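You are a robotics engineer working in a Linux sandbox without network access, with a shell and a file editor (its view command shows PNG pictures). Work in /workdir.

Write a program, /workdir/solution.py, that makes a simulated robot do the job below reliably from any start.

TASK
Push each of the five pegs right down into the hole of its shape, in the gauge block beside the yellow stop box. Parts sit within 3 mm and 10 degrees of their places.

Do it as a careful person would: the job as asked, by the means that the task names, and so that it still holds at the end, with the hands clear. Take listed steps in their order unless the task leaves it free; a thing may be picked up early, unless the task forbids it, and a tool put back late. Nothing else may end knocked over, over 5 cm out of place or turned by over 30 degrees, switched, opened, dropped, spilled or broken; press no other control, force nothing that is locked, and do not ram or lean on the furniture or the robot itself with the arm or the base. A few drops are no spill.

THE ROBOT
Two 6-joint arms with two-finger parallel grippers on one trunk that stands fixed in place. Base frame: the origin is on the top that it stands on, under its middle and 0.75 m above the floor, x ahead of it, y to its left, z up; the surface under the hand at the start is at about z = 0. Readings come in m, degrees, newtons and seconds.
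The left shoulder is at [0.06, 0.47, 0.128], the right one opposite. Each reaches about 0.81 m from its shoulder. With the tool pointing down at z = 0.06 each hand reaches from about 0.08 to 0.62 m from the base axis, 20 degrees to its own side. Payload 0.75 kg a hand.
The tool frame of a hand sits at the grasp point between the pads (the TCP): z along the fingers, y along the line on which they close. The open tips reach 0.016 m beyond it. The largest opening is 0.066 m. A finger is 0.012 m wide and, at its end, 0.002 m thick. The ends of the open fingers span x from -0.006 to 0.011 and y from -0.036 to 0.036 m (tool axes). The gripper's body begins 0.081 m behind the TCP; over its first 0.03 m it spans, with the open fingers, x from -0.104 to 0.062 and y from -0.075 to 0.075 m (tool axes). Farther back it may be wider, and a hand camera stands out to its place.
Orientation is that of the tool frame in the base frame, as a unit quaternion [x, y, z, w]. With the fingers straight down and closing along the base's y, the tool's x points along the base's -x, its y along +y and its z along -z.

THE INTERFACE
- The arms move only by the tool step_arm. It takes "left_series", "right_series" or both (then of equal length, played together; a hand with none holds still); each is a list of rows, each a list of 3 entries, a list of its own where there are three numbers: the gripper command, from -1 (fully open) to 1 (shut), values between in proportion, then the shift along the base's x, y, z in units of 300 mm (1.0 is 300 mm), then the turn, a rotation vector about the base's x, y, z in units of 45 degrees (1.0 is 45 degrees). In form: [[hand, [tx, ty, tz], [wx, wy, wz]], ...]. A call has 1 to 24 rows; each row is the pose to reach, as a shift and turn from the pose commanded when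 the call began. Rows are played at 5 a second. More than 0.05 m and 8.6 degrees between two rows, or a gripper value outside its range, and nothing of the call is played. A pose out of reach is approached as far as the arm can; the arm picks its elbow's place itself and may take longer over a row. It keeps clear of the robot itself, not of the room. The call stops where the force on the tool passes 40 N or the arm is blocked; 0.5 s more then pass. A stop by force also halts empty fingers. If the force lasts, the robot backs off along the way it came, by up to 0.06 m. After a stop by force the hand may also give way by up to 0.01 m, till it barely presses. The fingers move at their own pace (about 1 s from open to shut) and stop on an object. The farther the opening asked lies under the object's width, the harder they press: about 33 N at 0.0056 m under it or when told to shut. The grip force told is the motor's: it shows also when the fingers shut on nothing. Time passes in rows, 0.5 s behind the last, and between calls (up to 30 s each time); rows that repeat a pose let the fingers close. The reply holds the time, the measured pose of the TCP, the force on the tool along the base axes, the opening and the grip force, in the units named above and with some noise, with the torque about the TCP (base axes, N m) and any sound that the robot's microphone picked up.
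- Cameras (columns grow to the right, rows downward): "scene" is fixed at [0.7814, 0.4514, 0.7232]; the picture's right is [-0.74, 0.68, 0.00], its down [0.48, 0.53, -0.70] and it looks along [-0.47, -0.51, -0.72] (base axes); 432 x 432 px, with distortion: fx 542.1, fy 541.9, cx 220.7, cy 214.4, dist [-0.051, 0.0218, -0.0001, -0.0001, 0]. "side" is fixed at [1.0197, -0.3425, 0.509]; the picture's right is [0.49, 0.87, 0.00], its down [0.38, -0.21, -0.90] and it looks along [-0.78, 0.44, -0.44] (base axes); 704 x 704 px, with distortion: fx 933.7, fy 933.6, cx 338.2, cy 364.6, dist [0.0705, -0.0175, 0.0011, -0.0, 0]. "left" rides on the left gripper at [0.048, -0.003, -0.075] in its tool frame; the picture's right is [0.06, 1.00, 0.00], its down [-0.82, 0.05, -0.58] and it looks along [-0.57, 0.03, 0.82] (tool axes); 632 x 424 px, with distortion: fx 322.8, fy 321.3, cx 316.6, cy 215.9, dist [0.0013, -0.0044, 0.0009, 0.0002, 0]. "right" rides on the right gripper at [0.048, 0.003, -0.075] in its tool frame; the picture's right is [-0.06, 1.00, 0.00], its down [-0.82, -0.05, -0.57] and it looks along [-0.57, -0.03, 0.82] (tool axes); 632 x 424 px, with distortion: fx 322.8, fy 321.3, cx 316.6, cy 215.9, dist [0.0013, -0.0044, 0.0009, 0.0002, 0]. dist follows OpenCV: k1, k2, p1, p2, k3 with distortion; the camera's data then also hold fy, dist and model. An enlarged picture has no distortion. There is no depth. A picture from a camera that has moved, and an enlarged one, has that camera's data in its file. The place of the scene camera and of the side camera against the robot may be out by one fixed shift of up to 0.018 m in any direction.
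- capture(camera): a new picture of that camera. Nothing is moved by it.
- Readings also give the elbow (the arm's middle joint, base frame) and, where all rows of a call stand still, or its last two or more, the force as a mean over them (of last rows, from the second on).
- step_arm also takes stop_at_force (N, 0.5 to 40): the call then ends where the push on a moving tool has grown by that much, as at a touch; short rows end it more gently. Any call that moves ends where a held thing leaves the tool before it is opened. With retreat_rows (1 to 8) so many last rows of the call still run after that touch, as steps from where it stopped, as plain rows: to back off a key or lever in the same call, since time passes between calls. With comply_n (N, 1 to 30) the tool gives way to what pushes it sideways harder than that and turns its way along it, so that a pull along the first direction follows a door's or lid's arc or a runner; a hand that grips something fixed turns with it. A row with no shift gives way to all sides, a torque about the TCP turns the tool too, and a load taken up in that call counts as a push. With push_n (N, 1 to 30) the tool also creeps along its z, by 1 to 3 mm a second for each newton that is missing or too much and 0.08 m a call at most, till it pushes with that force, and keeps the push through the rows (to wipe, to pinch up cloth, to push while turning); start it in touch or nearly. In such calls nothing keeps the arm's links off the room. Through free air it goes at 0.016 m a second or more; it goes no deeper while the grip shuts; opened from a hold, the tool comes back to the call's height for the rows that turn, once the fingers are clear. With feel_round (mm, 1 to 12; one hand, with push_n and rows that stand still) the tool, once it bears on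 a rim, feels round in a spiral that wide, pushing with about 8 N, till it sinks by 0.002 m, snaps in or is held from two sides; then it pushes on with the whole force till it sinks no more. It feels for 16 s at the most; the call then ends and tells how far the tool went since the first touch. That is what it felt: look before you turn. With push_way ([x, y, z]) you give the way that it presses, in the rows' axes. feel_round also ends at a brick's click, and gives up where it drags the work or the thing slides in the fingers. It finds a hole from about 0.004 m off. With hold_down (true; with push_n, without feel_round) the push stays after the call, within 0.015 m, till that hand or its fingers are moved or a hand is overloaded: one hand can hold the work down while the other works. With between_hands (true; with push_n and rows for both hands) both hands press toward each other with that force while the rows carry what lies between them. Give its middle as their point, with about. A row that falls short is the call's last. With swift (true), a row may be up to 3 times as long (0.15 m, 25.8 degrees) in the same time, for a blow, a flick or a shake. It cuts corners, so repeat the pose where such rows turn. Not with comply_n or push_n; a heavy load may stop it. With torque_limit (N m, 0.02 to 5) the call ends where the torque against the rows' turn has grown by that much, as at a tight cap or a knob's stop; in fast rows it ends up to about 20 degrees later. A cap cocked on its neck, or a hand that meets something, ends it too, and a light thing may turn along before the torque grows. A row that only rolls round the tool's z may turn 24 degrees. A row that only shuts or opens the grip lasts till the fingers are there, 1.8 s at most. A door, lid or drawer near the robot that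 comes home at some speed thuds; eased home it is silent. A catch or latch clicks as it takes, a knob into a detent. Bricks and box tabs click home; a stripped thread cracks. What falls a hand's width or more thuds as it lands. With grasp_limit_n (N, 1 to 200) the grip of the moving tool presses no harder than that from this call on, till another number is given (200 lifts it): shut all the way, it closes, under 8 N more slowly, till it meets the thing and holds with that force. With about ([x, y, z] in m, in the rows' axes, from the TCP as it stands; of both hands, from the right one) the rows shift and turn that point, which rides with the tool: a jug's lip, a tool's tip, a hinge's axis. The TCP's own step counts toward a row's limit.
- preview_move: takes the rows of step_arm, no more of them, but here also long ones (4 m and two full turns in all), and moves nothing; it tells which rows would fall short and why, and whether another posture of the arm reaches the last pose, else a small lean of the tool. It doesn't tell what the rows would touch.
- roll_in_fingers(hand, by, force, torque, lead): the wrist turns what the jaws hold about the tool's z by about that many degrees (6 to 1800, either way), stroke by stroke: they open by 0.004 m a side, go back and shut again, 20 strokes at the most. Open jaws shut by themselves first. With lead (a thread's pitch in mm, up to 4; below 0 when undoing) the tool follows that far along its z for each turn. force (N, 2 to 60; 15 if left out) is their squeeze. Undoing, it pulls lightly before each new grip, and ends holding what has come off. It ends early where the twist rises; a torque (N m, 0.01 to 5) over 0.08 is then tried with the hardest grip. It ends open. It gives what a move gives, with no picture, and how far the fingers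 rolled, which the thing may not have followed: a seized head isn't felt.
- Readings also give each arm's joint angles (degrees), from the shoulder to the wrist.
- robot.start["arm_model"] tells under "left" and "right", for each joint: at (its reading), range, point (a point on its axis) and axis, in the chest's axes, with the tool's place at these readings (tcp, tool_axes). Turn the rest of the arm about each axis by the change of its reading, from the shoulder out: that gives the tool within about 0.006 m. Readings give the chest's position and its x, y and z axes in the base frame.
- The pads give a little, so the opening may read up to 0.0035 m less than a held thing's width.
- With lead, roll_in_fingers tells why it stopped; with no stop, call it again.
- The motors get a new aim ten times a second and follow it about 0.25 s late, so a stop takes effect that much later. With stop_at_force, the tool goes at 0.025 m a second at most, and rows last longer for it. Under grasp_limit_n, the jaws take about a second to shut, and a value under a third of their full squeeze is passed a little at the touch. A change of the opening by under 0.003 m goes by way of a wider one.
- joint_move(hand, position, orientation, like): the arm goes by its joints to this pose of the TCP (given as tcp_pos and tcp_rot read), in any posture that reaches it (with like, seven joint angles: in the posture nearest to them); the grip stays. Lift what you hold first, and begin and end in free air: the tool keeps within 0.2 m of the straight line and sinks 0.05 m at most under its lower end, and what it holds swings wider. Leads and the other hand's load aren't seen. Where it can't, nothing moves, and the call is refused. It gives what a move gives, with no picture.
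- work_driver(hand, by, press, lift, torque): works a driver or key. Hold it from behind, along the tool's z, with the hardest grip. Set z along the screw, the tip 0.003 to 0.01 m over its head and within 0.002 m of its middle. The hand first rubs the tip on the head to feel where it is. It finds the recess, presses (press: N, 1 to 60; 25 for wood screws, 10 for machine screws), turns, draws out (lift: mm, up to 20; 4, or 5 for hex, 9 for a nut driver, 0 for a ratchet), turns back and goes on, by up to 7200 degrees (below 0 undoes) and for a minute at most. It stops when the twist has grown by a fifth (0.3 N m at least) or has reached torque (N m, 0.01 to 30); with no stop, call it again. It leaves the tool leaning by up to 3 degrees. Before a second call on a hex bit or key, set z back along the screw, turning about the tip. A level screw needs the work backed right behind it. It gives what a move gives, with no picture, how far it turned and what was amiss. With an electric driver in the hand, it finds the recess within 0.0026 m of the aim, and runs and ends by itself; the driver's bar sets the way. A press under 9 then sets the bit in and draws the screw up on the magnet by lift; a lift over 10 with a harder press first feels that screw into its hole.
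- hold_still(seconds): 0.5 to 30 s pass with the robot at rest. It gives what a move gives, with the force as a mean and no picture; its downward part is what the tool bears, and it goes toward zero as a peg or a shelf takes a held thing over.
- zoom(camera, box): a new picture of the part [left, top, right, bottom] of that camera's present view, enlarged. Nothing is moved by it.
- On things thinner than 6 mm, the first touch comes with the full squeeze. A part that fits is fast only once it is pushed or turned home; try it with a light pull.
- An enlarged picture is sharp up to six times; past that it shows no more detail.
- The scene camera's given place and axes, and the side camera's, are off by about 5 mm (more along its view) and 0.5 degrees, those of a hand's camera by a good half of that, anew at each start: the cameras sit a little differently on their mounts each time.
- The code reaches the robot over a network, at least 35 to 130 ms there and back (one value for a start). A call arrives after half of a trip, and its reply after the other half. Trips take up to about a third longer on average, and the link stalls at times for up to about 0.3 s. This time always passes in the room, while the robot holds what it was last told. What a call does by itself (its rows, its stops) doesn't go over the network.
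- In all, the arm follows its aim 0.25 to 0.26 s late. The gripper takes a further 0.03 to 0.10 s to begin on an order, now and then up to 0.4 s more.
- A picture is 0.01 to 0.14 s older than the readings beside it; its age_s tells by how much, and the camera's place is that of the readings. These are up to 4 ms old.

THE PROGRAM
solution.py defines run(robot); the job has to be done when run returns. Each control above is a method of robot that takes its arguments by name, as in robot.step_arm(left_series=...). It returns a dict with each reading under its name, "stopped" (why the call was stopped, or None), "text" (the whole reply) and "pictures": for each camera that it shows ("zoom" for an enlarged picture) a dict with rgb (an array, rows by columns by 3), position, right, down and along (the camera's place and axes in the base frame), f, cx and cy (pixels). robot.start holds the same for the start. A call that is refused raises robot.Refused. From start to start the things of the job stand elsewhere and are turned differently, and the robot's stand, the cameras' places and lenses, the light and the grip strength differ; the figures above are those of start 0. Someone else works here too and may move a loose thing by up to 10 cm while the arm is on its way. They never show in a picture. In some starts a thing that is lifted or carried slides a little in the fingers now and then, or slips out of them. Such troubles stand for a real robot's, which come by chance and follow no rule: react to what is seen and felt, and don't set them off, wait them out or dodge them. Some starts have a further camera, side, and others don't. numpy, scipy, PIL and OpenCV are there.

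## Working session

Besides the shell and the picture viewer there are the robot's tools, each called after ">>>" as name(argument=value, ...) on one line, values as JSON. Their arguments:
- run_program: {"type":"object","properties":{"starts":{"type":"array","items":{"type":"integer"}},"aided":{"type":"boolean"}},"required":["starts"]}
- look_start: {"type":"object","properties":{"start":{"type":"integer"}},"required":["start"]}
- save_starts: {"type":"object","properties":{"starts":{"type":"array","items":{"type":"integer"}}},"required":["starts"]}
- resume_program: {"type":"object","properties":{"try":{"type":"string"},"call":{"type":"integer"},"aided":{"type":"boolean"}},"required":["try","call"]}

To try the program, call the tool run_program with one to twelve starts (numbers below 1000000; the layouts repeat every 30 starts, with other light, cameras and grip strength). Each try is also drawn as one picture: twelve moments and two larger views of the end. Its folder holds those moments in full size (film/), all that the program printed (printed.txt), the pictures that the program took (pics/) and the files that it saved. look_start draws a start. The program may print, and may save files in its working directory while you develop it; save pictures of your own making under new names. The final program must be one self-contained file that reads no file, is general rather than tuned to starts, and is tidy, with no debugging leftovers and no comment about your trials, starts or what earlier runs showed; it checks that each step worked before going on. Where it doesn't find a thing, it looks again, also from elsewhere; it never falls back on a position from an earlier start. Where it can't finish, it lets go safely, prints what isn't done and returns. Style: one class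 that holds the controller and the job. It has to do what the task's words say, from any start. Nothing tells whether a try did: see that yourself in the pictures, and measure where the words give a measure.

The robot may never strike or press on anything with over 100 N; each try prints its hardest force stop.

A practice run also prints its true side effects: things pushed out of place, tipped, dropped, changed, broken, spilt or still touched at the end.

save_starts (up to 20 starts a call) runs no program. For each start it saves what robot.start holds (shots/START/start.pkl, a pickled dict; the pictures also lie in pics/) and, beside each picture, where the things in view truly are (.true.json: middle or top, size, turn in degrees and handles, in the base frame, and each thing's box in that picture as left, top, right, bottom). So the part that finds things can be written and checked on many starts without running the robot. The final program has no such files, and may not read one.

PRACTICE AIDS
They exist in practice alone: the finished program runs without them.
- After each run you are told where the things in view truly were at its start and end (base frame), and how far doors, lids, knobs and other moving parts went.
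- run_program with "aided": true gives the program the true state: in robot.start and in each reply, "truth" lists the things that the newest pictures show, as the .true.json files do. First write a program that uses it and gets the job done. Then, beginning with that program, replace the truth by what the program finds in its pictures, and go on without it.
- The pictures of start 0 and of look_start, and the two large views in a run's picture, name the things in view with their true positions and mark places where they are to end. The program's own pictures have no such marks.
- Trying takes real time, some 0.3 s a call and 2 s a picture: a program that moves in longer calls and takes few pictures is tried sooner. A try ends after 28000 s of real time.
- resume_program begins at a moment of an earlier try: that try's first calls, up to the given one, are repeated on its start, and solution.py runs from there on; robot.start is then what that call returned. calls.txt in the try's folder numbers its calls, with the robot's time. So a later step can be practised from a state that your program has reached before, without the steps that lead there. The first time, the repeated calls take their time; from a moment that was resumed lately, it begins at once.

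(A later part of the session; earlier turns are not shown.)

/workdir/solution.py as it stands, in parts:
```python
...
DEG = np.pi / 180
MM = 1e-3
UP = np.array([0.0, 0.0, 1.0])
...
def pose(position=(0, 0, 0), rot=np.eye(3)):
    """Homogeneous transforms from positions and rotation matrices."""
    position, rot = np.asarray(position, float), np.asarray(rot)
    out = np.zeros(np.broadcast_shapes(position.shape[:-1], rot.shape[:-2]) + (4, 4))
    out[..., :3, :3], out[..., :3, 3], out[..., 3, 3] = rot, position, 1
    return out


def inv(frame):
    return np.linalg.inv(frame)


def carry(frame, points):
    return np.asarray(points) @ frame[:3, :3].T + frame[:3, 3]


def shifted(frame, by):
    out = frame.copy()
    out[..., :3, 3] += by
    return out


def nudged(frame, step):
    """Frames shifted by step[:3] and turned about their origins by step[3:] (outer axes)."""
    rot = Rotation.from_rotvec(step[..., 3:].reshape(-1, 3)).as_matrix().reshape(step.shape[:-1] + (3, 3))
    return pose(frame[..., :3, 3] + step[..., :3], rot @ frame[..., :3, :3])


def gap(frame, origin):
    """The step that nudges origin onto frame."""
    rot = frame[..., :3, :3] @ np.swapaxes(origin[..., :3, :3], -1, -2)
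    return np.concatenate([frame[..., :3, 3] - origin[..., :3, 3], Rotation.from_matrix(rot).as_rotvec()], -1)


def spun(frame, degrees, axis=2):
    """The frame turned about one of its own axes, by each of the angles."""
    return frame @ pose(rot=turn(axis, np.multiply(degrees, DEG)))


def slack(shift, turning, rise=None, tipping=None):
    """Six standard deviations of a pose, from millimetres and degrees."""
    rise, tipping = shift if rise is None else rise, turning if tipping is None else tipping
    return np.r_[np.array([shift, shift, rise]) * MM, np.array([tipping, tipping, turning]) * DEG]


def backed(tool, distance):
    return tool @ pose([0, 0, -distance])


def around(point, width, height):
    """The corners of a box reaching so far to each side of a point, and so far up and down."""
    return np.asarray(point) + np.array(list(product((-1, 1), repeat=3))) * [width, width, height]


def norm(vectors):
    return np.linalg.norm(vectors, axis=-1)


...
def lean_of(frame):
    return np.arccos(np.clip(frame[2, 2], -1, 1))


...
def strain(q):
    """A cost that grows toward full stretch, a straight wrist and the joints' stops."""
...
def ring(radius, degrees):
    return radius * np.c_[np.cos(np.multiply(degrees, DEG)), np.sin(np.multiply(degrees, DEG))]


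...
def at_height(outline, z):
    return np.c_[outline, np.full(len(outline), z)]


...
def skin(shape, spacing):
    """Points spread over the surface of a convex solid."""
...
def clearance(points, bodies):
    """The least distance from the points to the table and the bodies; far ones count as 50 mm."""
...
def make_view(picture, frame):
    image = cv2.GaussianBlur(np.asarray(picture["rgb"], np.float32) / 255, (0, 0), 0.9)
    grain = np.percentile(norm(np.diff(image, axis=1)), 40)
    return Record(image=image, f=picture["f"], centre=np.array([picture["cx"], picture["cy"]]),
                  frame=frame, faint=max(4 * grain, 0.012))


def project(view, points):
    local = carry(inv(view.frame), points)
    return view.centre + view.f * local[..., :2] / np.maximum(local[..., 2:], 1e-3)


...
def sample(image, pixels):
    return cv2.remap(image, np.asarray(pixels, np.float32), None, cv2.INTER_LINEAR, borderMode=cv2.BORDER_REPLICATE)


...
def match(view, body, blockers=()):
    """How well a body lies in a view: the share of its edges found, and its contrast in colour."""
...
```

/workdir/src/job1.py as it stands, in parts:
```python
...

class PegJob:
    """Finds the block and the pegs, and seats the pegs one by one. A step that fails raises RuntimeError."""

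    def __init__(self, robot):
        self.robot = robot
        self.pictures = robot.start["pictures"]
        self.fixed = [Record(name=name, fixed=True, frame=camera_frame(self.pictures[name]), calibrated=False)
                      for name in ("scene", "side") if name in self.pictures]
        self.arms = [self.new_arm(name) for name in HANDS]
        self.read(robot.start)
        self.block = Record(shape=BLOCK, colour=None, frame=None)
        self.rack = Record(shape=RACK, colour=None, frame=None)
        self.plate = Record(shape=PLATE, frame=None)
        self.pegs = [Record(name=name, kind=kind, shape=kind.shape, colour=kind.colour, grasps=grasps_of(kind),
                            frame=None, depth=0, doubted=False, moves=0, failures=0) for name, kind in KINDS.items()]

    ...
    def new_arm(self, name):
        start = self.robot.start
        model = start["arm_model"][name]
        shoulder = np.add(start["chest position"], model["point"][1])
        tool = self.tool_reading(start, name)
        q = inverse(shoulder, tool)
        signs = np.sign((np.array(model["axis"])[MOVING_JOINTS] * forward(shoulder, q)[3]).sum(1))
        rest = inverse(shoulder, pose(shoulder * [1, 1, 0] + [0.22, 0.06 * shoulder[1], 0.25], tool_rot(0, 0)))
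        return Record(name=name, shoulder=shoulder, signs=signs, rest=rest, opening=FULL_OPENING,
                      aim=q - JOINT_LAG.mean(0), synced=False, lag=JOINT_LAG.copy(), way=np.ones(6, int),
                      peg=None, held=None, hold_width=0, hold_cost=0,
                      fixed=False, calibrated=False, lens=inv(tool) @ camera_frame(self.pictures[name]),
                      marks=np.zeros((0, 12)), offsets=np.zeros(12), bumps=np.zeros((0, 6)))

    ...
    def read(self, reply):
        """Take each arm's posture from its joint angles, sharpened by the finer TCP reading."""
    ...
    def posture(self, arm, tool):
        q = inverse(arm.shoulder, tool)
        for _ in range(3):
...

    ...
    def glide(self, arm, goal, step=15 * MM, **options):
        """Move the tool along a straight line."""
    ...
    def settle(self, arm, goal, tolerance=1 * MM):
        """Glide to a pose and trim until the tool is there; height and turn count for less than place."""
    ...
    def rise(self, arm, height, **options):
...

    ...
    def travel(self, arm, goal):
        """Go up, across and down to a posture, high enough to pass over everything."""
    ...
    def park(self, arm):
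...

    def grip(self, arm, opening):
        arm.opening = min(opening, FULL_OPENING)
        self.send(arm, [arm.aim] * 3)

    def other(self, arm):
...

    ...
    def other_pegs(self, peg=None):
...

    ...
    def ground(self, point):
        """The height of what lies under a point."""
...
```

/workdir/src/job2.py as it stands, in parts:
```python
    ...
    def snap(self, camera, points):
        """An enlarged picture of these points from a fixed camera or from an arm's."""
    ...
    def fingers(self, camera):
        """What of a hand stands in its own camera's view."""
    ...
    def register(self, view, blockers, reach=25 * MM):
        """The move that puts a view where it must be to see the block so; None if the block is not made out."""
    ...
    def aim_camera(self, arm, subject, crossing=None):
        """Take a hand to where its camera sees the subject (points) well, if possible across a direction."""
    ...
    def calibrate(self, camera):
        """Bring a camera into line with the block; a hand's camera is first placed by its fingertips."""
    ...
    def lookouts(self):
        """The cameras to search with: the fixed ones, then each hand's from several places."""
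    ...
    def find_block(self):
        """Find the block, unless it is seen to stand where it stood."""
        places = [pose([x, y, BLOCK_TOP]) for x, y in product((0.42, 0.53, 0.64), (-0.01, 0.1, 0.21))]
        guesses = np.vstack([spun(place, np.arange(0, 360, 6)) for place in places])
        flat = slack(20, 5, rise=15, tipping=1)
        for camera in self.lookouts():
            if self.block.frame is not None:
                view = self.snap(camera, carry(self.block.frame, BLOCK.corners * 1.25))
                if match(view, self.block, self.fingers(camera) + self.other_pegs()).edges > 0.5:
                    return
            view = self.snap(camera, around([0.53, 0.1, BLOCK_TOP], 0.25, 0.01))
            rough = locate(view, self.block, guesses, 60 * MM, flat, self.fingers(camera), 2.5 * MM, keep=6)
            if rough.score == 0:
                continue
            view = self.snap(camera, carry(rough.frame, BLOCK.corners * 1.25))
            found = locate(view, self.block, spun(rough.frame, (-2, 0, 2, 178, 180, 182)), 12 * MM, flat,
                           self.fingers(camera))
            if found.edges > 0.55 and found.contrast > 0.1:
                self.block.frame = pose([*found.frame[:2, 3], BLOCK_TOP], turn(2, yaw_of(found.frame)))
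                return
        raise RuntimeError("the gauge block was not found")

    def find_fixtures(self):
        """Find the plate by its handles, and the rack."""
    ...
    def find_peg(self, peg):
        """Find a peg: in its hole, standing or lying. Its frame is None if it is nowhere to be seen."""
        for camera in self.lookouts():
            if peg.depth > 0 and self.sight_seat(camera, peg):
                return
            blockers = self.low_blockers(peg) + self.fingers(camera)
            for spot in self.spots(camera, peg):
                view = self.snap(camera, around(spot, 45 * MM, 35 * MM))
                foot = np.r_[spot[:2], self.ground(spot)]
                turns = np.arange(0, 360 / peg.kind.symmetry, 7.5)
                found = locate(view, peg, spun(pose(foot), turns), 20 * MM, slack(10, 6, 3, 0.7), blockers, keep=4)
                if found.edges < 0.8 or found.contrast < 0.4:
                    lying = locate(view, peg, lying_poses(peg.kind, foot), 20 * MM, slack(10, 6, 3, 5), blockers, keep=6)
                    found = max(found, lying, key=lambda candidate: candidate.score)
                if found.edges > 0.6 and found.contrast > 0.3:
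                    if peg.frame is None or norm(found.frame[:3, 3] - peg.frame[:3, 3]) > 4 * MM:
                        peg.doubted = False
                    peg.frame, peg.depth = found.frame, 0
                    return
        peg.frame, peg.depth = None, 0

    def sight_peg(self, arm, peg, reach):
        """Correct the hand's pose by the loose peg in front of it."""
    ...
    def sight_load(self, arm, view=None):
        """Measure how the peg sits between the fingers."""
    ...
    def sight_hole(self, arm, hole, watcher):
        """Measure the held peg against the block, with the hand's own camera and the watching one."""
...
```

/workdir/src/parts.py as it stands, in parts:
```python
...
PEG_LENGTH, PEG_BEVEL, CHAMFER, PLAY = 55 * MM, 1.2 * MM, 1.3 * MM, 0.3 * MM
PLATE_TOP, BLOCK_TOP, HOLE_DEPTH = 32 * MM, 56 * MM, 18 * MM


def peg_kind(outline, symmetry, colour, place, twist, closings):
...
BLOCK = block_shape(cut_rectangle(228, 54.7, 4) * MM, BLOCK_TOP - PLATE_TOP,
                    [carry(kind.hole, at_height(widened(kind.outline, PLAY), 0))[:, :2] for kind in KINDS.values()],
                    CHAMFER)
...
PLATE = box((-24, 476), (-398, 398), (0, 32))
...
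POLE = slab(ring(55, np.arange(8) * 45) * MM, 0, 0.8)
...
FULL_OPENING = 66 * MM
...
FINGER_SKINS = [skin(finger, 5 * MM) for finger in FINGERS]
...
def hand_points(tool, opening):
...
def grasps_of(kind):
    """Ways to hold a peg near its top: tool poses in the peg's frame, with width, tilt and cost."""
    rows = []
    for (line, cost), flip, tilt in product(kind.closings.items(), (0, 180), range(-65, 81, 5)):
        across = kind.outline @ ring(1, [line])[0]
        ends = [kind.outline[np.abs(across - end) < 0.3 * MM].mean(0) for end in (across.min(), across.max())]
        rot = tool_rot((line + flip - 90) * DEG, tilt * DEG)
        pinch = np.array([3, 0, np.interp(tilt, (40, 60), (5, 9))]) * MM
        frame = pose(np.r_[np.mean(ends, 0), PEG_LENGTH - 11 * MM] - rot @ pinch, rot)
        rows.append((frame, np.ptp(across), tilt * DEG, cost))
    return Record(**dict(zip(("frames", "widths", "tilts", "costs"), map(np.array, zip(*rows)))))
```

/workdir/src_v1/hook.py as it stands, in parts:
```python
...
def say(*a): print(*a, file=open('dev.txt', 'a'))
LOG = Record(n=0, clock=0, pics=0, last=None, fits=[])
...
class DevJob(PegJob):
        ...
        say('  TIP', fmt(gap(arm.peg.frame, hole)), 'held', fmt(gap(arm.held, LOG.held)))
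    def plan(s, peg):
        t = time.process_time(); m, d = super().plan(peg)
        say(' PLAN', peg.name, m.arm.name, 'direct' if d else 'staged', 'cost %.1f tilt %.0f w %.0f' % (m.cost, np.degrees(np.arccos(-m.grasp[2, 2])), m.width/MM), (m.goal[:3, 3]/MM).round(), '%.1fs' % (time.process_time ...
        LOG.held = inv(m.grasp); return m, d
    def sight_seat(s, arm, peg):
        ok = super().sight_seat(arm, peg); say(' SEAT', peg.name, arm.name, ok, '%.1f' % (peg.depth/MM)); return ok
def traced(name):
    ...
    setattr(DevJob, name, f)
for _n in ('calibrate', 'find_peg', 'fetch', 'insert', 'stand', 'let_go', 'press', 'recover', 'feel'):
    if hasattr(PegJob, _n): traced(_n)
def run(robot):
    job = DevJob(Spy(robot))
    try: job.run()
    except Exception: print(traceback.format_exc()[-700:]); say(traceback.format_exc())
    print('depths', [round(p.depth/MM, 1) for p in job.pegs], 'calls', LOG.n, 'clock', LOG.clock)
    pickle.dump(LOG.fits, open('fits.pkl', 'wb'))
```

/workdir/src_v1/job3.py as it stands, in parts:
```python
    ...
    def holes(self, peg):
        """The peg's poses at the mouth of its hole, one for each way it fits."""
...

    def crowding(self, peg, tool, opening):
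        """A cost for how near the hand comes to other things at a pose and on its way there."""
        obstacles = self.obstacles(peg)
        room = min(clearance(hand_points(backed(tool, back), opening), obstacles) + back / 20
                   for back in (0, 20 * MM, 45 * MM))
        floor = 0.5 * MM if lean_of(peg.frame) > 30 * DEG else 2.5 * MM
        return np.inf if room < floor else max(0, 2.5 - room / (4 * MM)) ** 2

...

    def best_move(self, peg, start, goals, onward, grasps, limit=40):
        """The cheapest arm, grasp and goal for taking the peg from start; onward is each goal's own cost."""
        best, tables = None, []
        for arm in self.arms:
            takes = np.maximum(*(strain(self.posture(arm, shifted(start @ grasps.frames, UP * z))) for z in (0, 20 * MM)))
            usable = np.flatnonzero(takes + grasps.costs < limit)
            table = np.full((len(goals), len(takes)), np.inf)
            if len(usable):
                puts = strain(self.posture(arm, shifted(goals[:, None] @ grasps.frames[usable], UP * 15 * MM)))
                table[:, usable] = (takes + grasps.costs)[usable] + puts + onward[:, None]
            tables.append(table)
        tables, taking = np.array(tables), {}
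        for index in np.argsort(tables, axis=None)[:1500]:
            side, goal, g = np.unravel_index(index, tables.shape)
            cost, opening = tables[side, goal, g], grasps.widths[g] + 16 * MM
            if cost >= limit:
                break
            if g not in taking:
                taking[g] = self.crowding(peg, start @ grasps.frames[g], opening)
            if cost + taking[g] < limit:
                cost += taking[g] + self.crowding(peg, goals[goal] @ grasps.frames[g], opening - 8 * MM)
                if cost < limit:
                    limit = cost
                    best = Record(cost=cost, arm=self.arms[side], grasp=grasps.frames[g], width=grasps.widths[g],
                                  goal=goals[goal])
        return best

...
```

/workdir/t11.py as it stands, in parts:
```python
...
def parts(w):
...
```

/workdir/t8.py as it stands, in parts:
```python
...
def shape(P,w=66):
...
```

```bash
cd /workdir && python3 - <<'E'
def sub(f,a,b,n=1):
    s=open(f).read(); assert s.count(a)==1,(f,a,s.count(a)); open(f,'w').write(s.replace(a,b))
f='src/job2.py'
sub(f,'''                view = self.snap(camera, carry(self.block.frame, BLOCK.corners * 1.25))
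                if match(view, self.block, self.fingers(camera) + self.other_pegs()).edges > 0.5:
                    return
''','''                corners = carry(self.block.frame, BLOCK.corners * 1.25)
                shift = self.register(self.snap(camera, corners), self.fingers(camera))
                if shift is not None and norm(carry(shift, corners).mean(0) - corners.mean(0)) < 10 * MM:
                    return
''')
sub(f,'''        """Find a peg: in its hole, standing or lying. Its frame is None if it is nowhere to be seen."""
        for camera in self.lookouts():
            if peg.depth > 0 and self.sight_seat(camera, peg):
                return
''','''        """Find a loose peg, standing or lying. Its frame is None if it is nowhere to be seen."""
        for camera in self.lookouts():
''')
s=open(f).read()
s+='''
    def check_seat(self, peg):
        """Look at a hole with one camera after another until its peg is seen right down; False if it is not there."""
        subject, seen = around((self.block.frame @ peg.kind.hole)[:3, 3] + UP * 20 * MM, 15 * MM, 18 * MM), False
        for camera in self.fixed + self.arms:
            if camera.fixed or self.aim_camera(camera, subject):
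                seen |= self.sight_seat(camera, peg)
            if not camera.fixed:
                self.park(camera)
            if seen and peg.depth > SEATED:
                break
        return seen
'''
open(f,'w').write(s)
sub('src/parts.py',"32 * MM, 56 * MM, 18 * MM\n","32 * MM, 56 * MM, 18 * MM\nENTERED, SEATED = 4 * MM, HOLE_DEPTH - 1.5 * MM\n")
s=open('src/job3.py').read()
head=s[:s.index("    def best_move(")]
open('src/job3.py','w').write(head+'''    def best_move(self, peg, start, goals, onward, grasps, arms, limit=40):
        """The cheapest arm, grasp and goal for taking the peg from start; onward is each goal's own cost."""
        best, tables = None, []
        for arm in arms:
            takes = np.maximum(*(strain(self.posture(arm, shifted(start @ grasps.frames, UP * z))) for z in (0, 20 * MM)))
            takes = grasps.costs + (0 if arm.peg else takes)
            usable = np.flatnonzero(takes < limit)
            table = np.full((len(goals), len(takes)), np.inf)
            if len(usable):
                puts = strain(self.posture(arm, shifted(goals[:, None] @ grasps.frames[usable], UP * 15 * MM)))
                table[:, usable] = takes[usable] + puts + onward[:, None]
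            tables.append(table)
        tables, taking = np.array(tables), {}
        for index in np.argsort(tables, axis=None)[:1500]:
            side, goal, g = np.unravel_index(index, tables.shape)
            cost, opening = tables[side, goal, g], grasps.widths[g] + 16 * MM
            if cost >= limit:
                break
            if g not in taking:
                taking[g] = 0 if arms[side].peg else self.crowding(peg, start, grasps.frames[g], opening)
            if cost + taking[g] < limit:
                cost += taking[g] + self.crowding(peg, goals[goal], grasps.frames[g], opening - 8 * MM)
                if cost < limit:
                    limit = cost
                    best = Record(cost=cost, arm=arms[side], grasp=grasps.frames[g], width=grasps.widths[g],
                                  flaw=grasps.flaws[g], goal=goals[goal])
        return best

    def free_places(self, peg, count):
        """Level places with much room around them and nothing lying on them, where a peg can be stood."""
        obstacles = [body for body in self.obstacles(peg) if body.shape not in (PLATE, POLE)]
        corners = np.vstack([carry(body.frame, skin(body.shape, 30 * MM)) for body in obstacles])
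        view, places = make_view(self.pictures["scene"], self.fixed[0].frame), []
        patch = np.vstack([ring(radius * MM, np.arange(0, 360, 12)) for radius in range(5, 45, 5)])
        for x, y in product(np.arange(0.2, 0.56, 0.03), np.arange(-0.2, 0.26, 0.03)):
            levels = {round(self.ground(np.r_[[x, y] + offset, 0]), 3) for offset in ring(40 * MM, (0, 90, 180, 270))}
            if len(levels) == 1:
                colours = sample(view.image, project(view, at_height(patch + [x, y], *levels))[None])[0]
                litter = np.mean(norm(colours - np.median(colours, 0)) > 0.15)
                room = min(norm(corners[:, :2] - [x, y]).min(), 0.12)
                places.append((room - 0.1 * norm([x - 0.4, y]) - 0.5 * litter, x, y, *levels))
        chosen = []
        for _, *place in sorted(places, reverse=True):
            if all(norm(np.subtract(place, other)) > 0.08 for other in chosen):
                chosen.append(place)
        return np.vstack([spun(pose(place), np.arange(0, 360, 20)) for place in chosen[:count]])

    def plan(self, peg, holder=None, to_hole=True):
        """A move to the hole, or else to a free place from which a better grasp is to be had."""
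        seats = shifted(self.holes(peg), -UP * 12 * MM)
        if holder:
            arms, grasps = [holder], Record(frames=inv(holder.held)[None], widths=[holder.hold_width],
                                            costs=np.zeros(1), flaws=np.array([holder.hold_flaw]))
        else:
            arms, grasps = self.arms, self.grasp_options(peg, peg.frame)

        def to_seat(start, grasps, arms):
            grasps = Record(**{**vars(grasps), "costs": grasps.costs + grasps.flaws})
            return self.best_move(peg, start, seats, np.zeros(len(seats)), grasps, arms)

        direct = to_seat(peg.frame, grasps, arms) if to_hole else None
        if direct and direct.cost < 8 + 10 * peg.moves:
            return direct, True
        stands = self.free_places(peg, 4)
        upright = self.grasp_options(peg, stands[0])
        onward = [to_seat(stand, upright, self.arms) for stand in stands]
        onward = np.array([move.cost + 3 if move else 40 for move in onward])
        grasps.costs = grasps.costs + np.minimum(grasps.flaws, 3)
        staged = self.best_move(peg, peg.frame, stands, onward, grasps, arms, limit=direct.cost if direct else 90)
        if not (staged or direct):
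            raise RuntimeError(f"no arm can bring the {peg.name} peg to its hole")
        return staged or direct, not staged

    # ------------------------------------------------------------ handling

    def fetch(self, peg):
        """Grip a peg, and lift it unless it stands in its hole."""
        move, _ = self.plan(peg)
        arm, goal = move.arm, peg.frame @ move.grasp
        self.travel(arm, self.posture(arm, shifted(backed(goal, 55 * MM), UP * 15 * MM)))
        self.sight_peg(arm, peg, 30 * MM)
        arm.opening = min(move.width + 16 * MM, FULL_OPENING)
        self.settle(arm, backed(goal, 32 * MM), 2 * MM)
        self.sight_peg(arm, peg, 8 * MM)
        self.settle(arm, backed(goal, 28 * MM), 1.5 * MM)
        self.settle(arm, goal, 1.5 * MM)
        self.sight_peg(arm, peg, 6 * MM)
        self.settle(arm, goal, 1.2 * MM)
        self.grip(arm, 0)
        if abs(arm.width - move.width) > 6 * MM:
            self.grip(arm, move.width + 16 * MM)
            raise RuntimeError(f"the fingers missed the {peg.name} peg")
        arm.peg, arm.held, arm.hold_width, arm.hold_flaw = peg, inv(self.tool(arm)) @ peg.frame, arm.width, move.flaw
        if peg.depth < ENTERED:
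            peg.depth = 0
            self.rise(arm, 60 * MM)
        self.sight_load(arm)

    def check_load(self, arm):
        peg = arm.peg
        if peg and arm.width < min(arm.hold_width - 5 * MM, 8 * MM):
            peg.frame, arm.peg = self.tool(arm) @ arm.held, None
            raise RuntimeError(f"the {peg.name} peg slipped out of the fingers")

    def let_go(self, arm):
        """Ease the push, open a little and draw the hand back along the fingers."""
        self.move(arm, [arm.q], push=1)
        arm.peg.frame, arm.peg = self.tool(arm) @ arm.held, None
        self.grip(arm, arm.width + 10 * MM)
        self.glide(arm, shifted(backed(self.tool(arm), 45 * MM), UP * 10 * MM), free=False)
        self.grip(arm, FULL_OPENING)

    def stand(self, arm, place):
        """Set the held peg upright at a free place."""
        self.travel(arm, self.posture(arm, shifted(place, UP * 40 * MM) @ inv(arm.held)))
        self.sight_load(arm)
        self.settle(arm, shifted(place, UP * 12 * MM) @ inv(arm.held), 1.5 * MM)
        self.glide(arm, shifted(place, -UP * 8 * MM) @ inv(arm.held), step=4 * MM, free=False)
        arm.peg.moves += 1
        self.let_go(arm)

    def coax(self, arm, goal, radius):
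        """Circle and twist the held peg about a pose, so that the walls of the hole lead it."""
        steps = np.zeros((10, 6))
        steps[:9, :2] = ring(radius, np.arange(9) * 45)
        steps[:9, 5] = 1.5 * DEG * radius / MM * np.sin(np.arange(9) * np.pi / 2)
        self.move(arm, self.posture(arm, nudged(goal, steps) @ inv(arm.held)), free=False)

    def insert(self, arm, hole):
        """Line the held peg up over its hole and put it in."""
        peg, inside = arm.peg, shifted(hole, -UP * 7 * MM)

        def over(height):
            return shifted(hole, UP * height) @ inv(arm.held)

        self.travel(arm, self.posture(arm, over(45 * MM)))
        self.check_load(arm)
        watcher = self.watcher(arm, hole)
        self.sight_hole(arm, hole, watcher)
        self.settle(arm, over(14 * MM), 2 * MM)
        self.sight_hole(arm, hole, watcher)
        for _ in range(3):
            self.settle(arm, over(4 * MM), 1 * MM)
            self.sight_hole(arm, hole, watcher)
            if norm(gap(peg.frame, shifted(hole, UP * 4 * MM)) / slack(1, 1.6, rise=3)) > 0.9:
                self.settle(arm, over(3 * MM), 0.8 * MM)
            self.glide(arm, inside @ inv(arm.held), step=2.5 * MM, free=False)
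            for radius in (1 * MM, 1.8 * MM, None):
                self.sight_hole(arm, hole, watcher)
                if peg.depth > ENTERED:
                    return self.push_home(arm, hole, watcher)
                if radius:
                    self.coax(arm, inside, radius)
        raise RuntimeError(f"the {peg.name} peg does not enter its hole")

    def push_home(self, arm, hole, watcher):
        """Push a peg that has entered right down, harder each time if need be, and let it go."""
        peg, seat = arm.peg, shifted(hole, -UP * HOLE_DEPTH)
        for force in (6, 12, 18):
            self.glide(arm, shifted(seat, -UP * 2 * MM) @ inv(arm.held), step=3 * MM, push=force)
            self.sight_hole(arm, hole, watcher)
            if peg.depth > SEATED + 0.5 * MM:
                return self.let_go(arm)
            self.coax(arm, shifted(seat, -UP * force * MM), 1 * MM)
        raise RuntimeError(f"the {peg.name} peg does not go right down")

    def deliver(self, arm):
        """Take the held peg to its hole, or to a place where it can be gripped anew."""
        peg = arm.peg
        if peg.depth > ENTERED:
            hole = min(self.holes(peg), key=lambda hole: norm(gap(hole, peg.frame)[3:]))
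            return self.push_home(arm, hole, self.watcher(arm, hole))
        self.sight_load(arm)
        move, direct = self.plan(peg, arm)
        if direct:
            self.insert(arm, shifted(move.goal, UP * 12 * MM))
        else:
            self.stand(arm, move.goal)

    def retreat(self, arm):
        """Draw a hand back into free air, with the peg that it may hold."""
        if arm.peg:
            self.grip(arm, 0)
            with suppress(RuntimeError):
                self.check_load(arm)
        tool = self.tool(arm)
        if arm.peg:
            arm.hold_flaw += 5
            arm.peg.depth = 0
            self.rise(arm, max(10 * MM, BLOCK_TOP + 45 * MM - (tool @ arm.held)[2, 3]), free=False)
        elif tool[2, 3] < 0.12:
            self.glide(arm, shifted(backed(tool, 40 * MM), UP * 15 * MM), free=False)
        if not arm.peg:
            arm.opening = FULL_OPENING

    # ------------------------------------------------------------ the job

    def survey(self):
        """With both hands out of the way, see where everything is."""
        for arm in self.arms:
            self.park(arm)
        self.find_block()
        for camera in self.fixed:
            if not camera.calibrated:
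                self.calibrate(camera)
        self.find_fixtures()
        for arm in self.arms:
            if not arm.calibrated:
                self.calibrate(arm)
                self.park(arm)
        for peg in self.pegs:
            hole = (self.block.frame @ peg.kind.hole)[:3, 3]
            near_hole = peg.depth > 0 or peg.frame is not None and norm(peg.frame[:3, 3] - hole) < 40 * MM
            if not (near_hole and self.check_seat(peg)) and peg.failures < MOST_FAILURES:
                self.find_peg(peg)
                peg.failures += 3 * (peg.frame is None)
        for arm in self.arms:
            self.park(arm)

    def next_peg(self):
        """Of the pegs still worth trying, the one for the farthest hole; those that gave trouble come later."""
        pending = [peg for peg in self.pegs if peg.depth < SEATED and peg.failures < MOST_FAILURES]
        return min(pending, default=None, key=lambda peg: (
            peg.failures // 3, -norm((self.block.frame @ peg.kind.hole)[:3, 3] - self.arms[0].shoulder)))

    def holder(self):
        return next((arm for arm in self.arms if arm.peg), None)

    def attempt(self, step, *arguments):
        """Run a step; if it fails, tell why and get both hands free."""
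        try:
            step(*arguments)
            return True
        except (RuntimeError, self.robot.Refused) as trouble:
            print(f"Trouble: {trouble}")
        for arm in self.arms:
            with suppress(RuntimeError, self.robot.Refused):
                self.retreat(arm)
        return False

    def put_down(self, arm):
        self.stand(arm, self.plan(arm.peg, arm, to_hole=False)[0].goal)

    def run(self):
        for arm in self.arms:
            self.attempt(self.jump, arm, arm.rest)
        failed_surveys = 0
        for _ in range(MOST_STEPS):
            arm = self.holder()
            if arm:
                peg = arm.peg
                peg.failures += not self.attempt(self.deliver if peg.failures < MOST_FAILURES else self.put_down, arm)
            elif not self.attempt(self.survey):
                failed_surveys += 1
            elif peg := self.next_peg():
                peg.failures += peg.frame is None or not self.attempt(self.fetch, peg)
            else:
                break
            if failed_surveys > 3:
                break
        if self.holder():
            self.attempt(self.put_down, self.holder())
        for arm in self.arms:
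            self.attempt(self.park, arm)
        undone = [peg.name for peg in self.pegs if peg.depth < SEATED]
        print(f"Not pushed right down: the {', '.join(undone)} peg(s)." if undone else "All five pegs are right down.")


def run(robot):
    PegJob(robot).run()
''')
f='src/job3.py'
s=open(f).read()
a=s.index("    def crowding(");b=s.index("    def best_move(")
s=s[:a]+'''    def crowding(self, peg, frame, grasp, opening):
        """A cost for how near the hand comes to other things, at a peg so placed and on its way there."""
        obstacles = self.obstacles(peg)
        room = min(clearance(hand_points(backed(frame @ grasp, back), opening), obstacles) + back / 20
                   for back in (0, 20 * MM, 45 * MM))
        floor = 0.5 * MM if lean_of(frame) > 30 * DEG else 2.5 * MM
        return np.inf if room < floor else max(0, 2.5 - room / (4 * MM)) ** 2

    @staticmethod
    def grasp_options(peg, frame):
        """The grasps of a peg so placed; on a lying peg they are lifted until the fingertips clear the ground."""
        grasps = Record(**vars(peg.grasps), costs=((peg.grasps.tilts - 15 * DEG) / (25 * DEG)) ** 2)
        if lean_of(frame) > 30 * DEG:
            tools = frame @ grasps.frames
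            floor = carry(frame, peg.shape.corners)[:, 2].min()
            lows = [hand_points(tool, width + 16 * MM)[:len(FINGER_SKINS[0]) * 2, 2].min()
                    for tool, width in zip(tools, grasps.widths)]
            lifts = np.maximum(0, floor + 1.5 * MM - np.array(lows))
            grasps.frames = inv(frame) @ shifted(tools, np.outer(lifts, UP))
            grasps.costs = ((np.arcsin(np.abs(tools[:, 2, 1])) / (8 * DEG)) ** 2
                            + (np.arccos(-tools[:, 2, 2]) / (30 * DEG)) ** 2 + 100 * (lifts > 16 * MM))
        return grasps

'''+s[b:]
s=s.replace("if body.shape not in (PLATE, POLE)]","if body.shape is not PLATE and body.shape is not POLE]")
open(f,'w').write(s)
sub('src/parts.py','("frames", "widths", "tilts", "costs")','("frames", "widths", "tilts", "flaws")')
sub('src/job1.py','hold_cost=0','hold_flaw=0')
sub('src/job1.py','''
class PegJob:''','''
MOST_STEPS, MOST_FAILURES = 70, 9


class PegJob:''')
f='src/hook.py'
sub(f,'''    def plan(s, peg):
        t = time.process_time(); m, d = super().plan(peg)''','''    def plan(s, peg, *a, **k):
        t = time.process_time(); m, d = super().plan(peg, *a, **k)''')
sub(f,"('calibrate', 'find_peg', 'fetch', 'insert', 'stand', 'let_go', 'press', 'recover', 'feel')","('calibrate', 'survey', 'fetch', 'insert', 'stand', 'let_go', 'push_home', 'coax', 'deliver', 'retreat')")
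sub(f,"[round(p.depth/MM, 1) for p in job.pegs]","[round(float(p.depth/MM), 1) for p in job.pegs]")
sub(f,"    def sight_seat(s, arm, peg):","""    def find_peg(s, peg):
        super().find_peg(peg); say(' FOUND', LOG.n, peg.name, None if peg.frame is None else ((peg.frame[:3, 3]/MM).round(), round(lean_of(peg.frame)/DEG)))
    def sight_seat(s, arm, peg):""")
sub(f,"say(' SEAT', peg.name","say(' SEAT', LOG.n, peg.name")
E
./build.sh && python3 -c "import ast;ast.parse(open('solution.py').read())" && python3 --version
```

```text
Python 3.13.15
```

```bash
cd /workdir && python3 - <<'E'
def sub(f,a,b,n=1):
    s=open(f).read(); assert s.count(a)==n,(f,a,s.count(a)); open(f,'w').write(s.replace(a,b))
f='src/job3.py'
sub(f,'''        view, places = make_view(self.pictures["scene"], self.fixed[0].frame), []
''','''        view, places = self.overview, []
''')
sub(f,'''        """Set the held peg upright at a free place."""
''','''        """Set the held peg upright at a free place."""
        self.park(self.other(arm))
''')
sub(f,'''        for arm in self.arms:
            self.park(arm)
''','''        self.park_both()
''',2)
sub(f,'''        for arm in self.arms:
            self.attempt(self.park, arm)
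''','''        if not self.attempt(self.park_both):
            self.attempt(self.park_both)
''')
sub('src/job1.py','''    def grip(self, arm, opening):''','''    def park_both(self):
        for arm in sorted(self.arms, key=lambda arm: -self.tool(arm)[2, 3]):
            self.park(arm)

    def grip(self, arm, opening):''')
sub('src/job1.py','''        self.plate = Record(shape=PLATE, frame=None)
''','''        self.plate = Record(shape=PLATE, frame=None)
        self.overview = None
''')
sub('src/job2.py','''self.fingers(camera)
            if self.plate.frame is None:''','''self.fingers(camera)
            if camera is self.fixed[0]:
                self.overview = view
            if self.plate.frame is None:''')
E
./build.sh; cat > rep.py <<'E'
import sys,glob,re
for d in sorted(glob.glob('runs/%s_*'%sys.argv[1]),key=lambda d:int(d.split('start')[1])):
    L=open(d+'/dev.txt').read().splitlines()
    plans=[l.split() for l in L if l.startswith(' PLAN')]
    print(d.split('_')[1], 'coax',sum('> coax' in l for l in L),'stand',sum('> stand' in l for l in L),'|',' '.join('%s:%s%s%s/%s'%(p[1][:3],p[2][0],p[3][0],p[5],p[7]) for p in plans[::2]))
    for l in L:
        if 'TROUBLE' in l or '!!' in l or 'Error' in l: print('    ',l[:200])
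E
```

```text
(no output)
```

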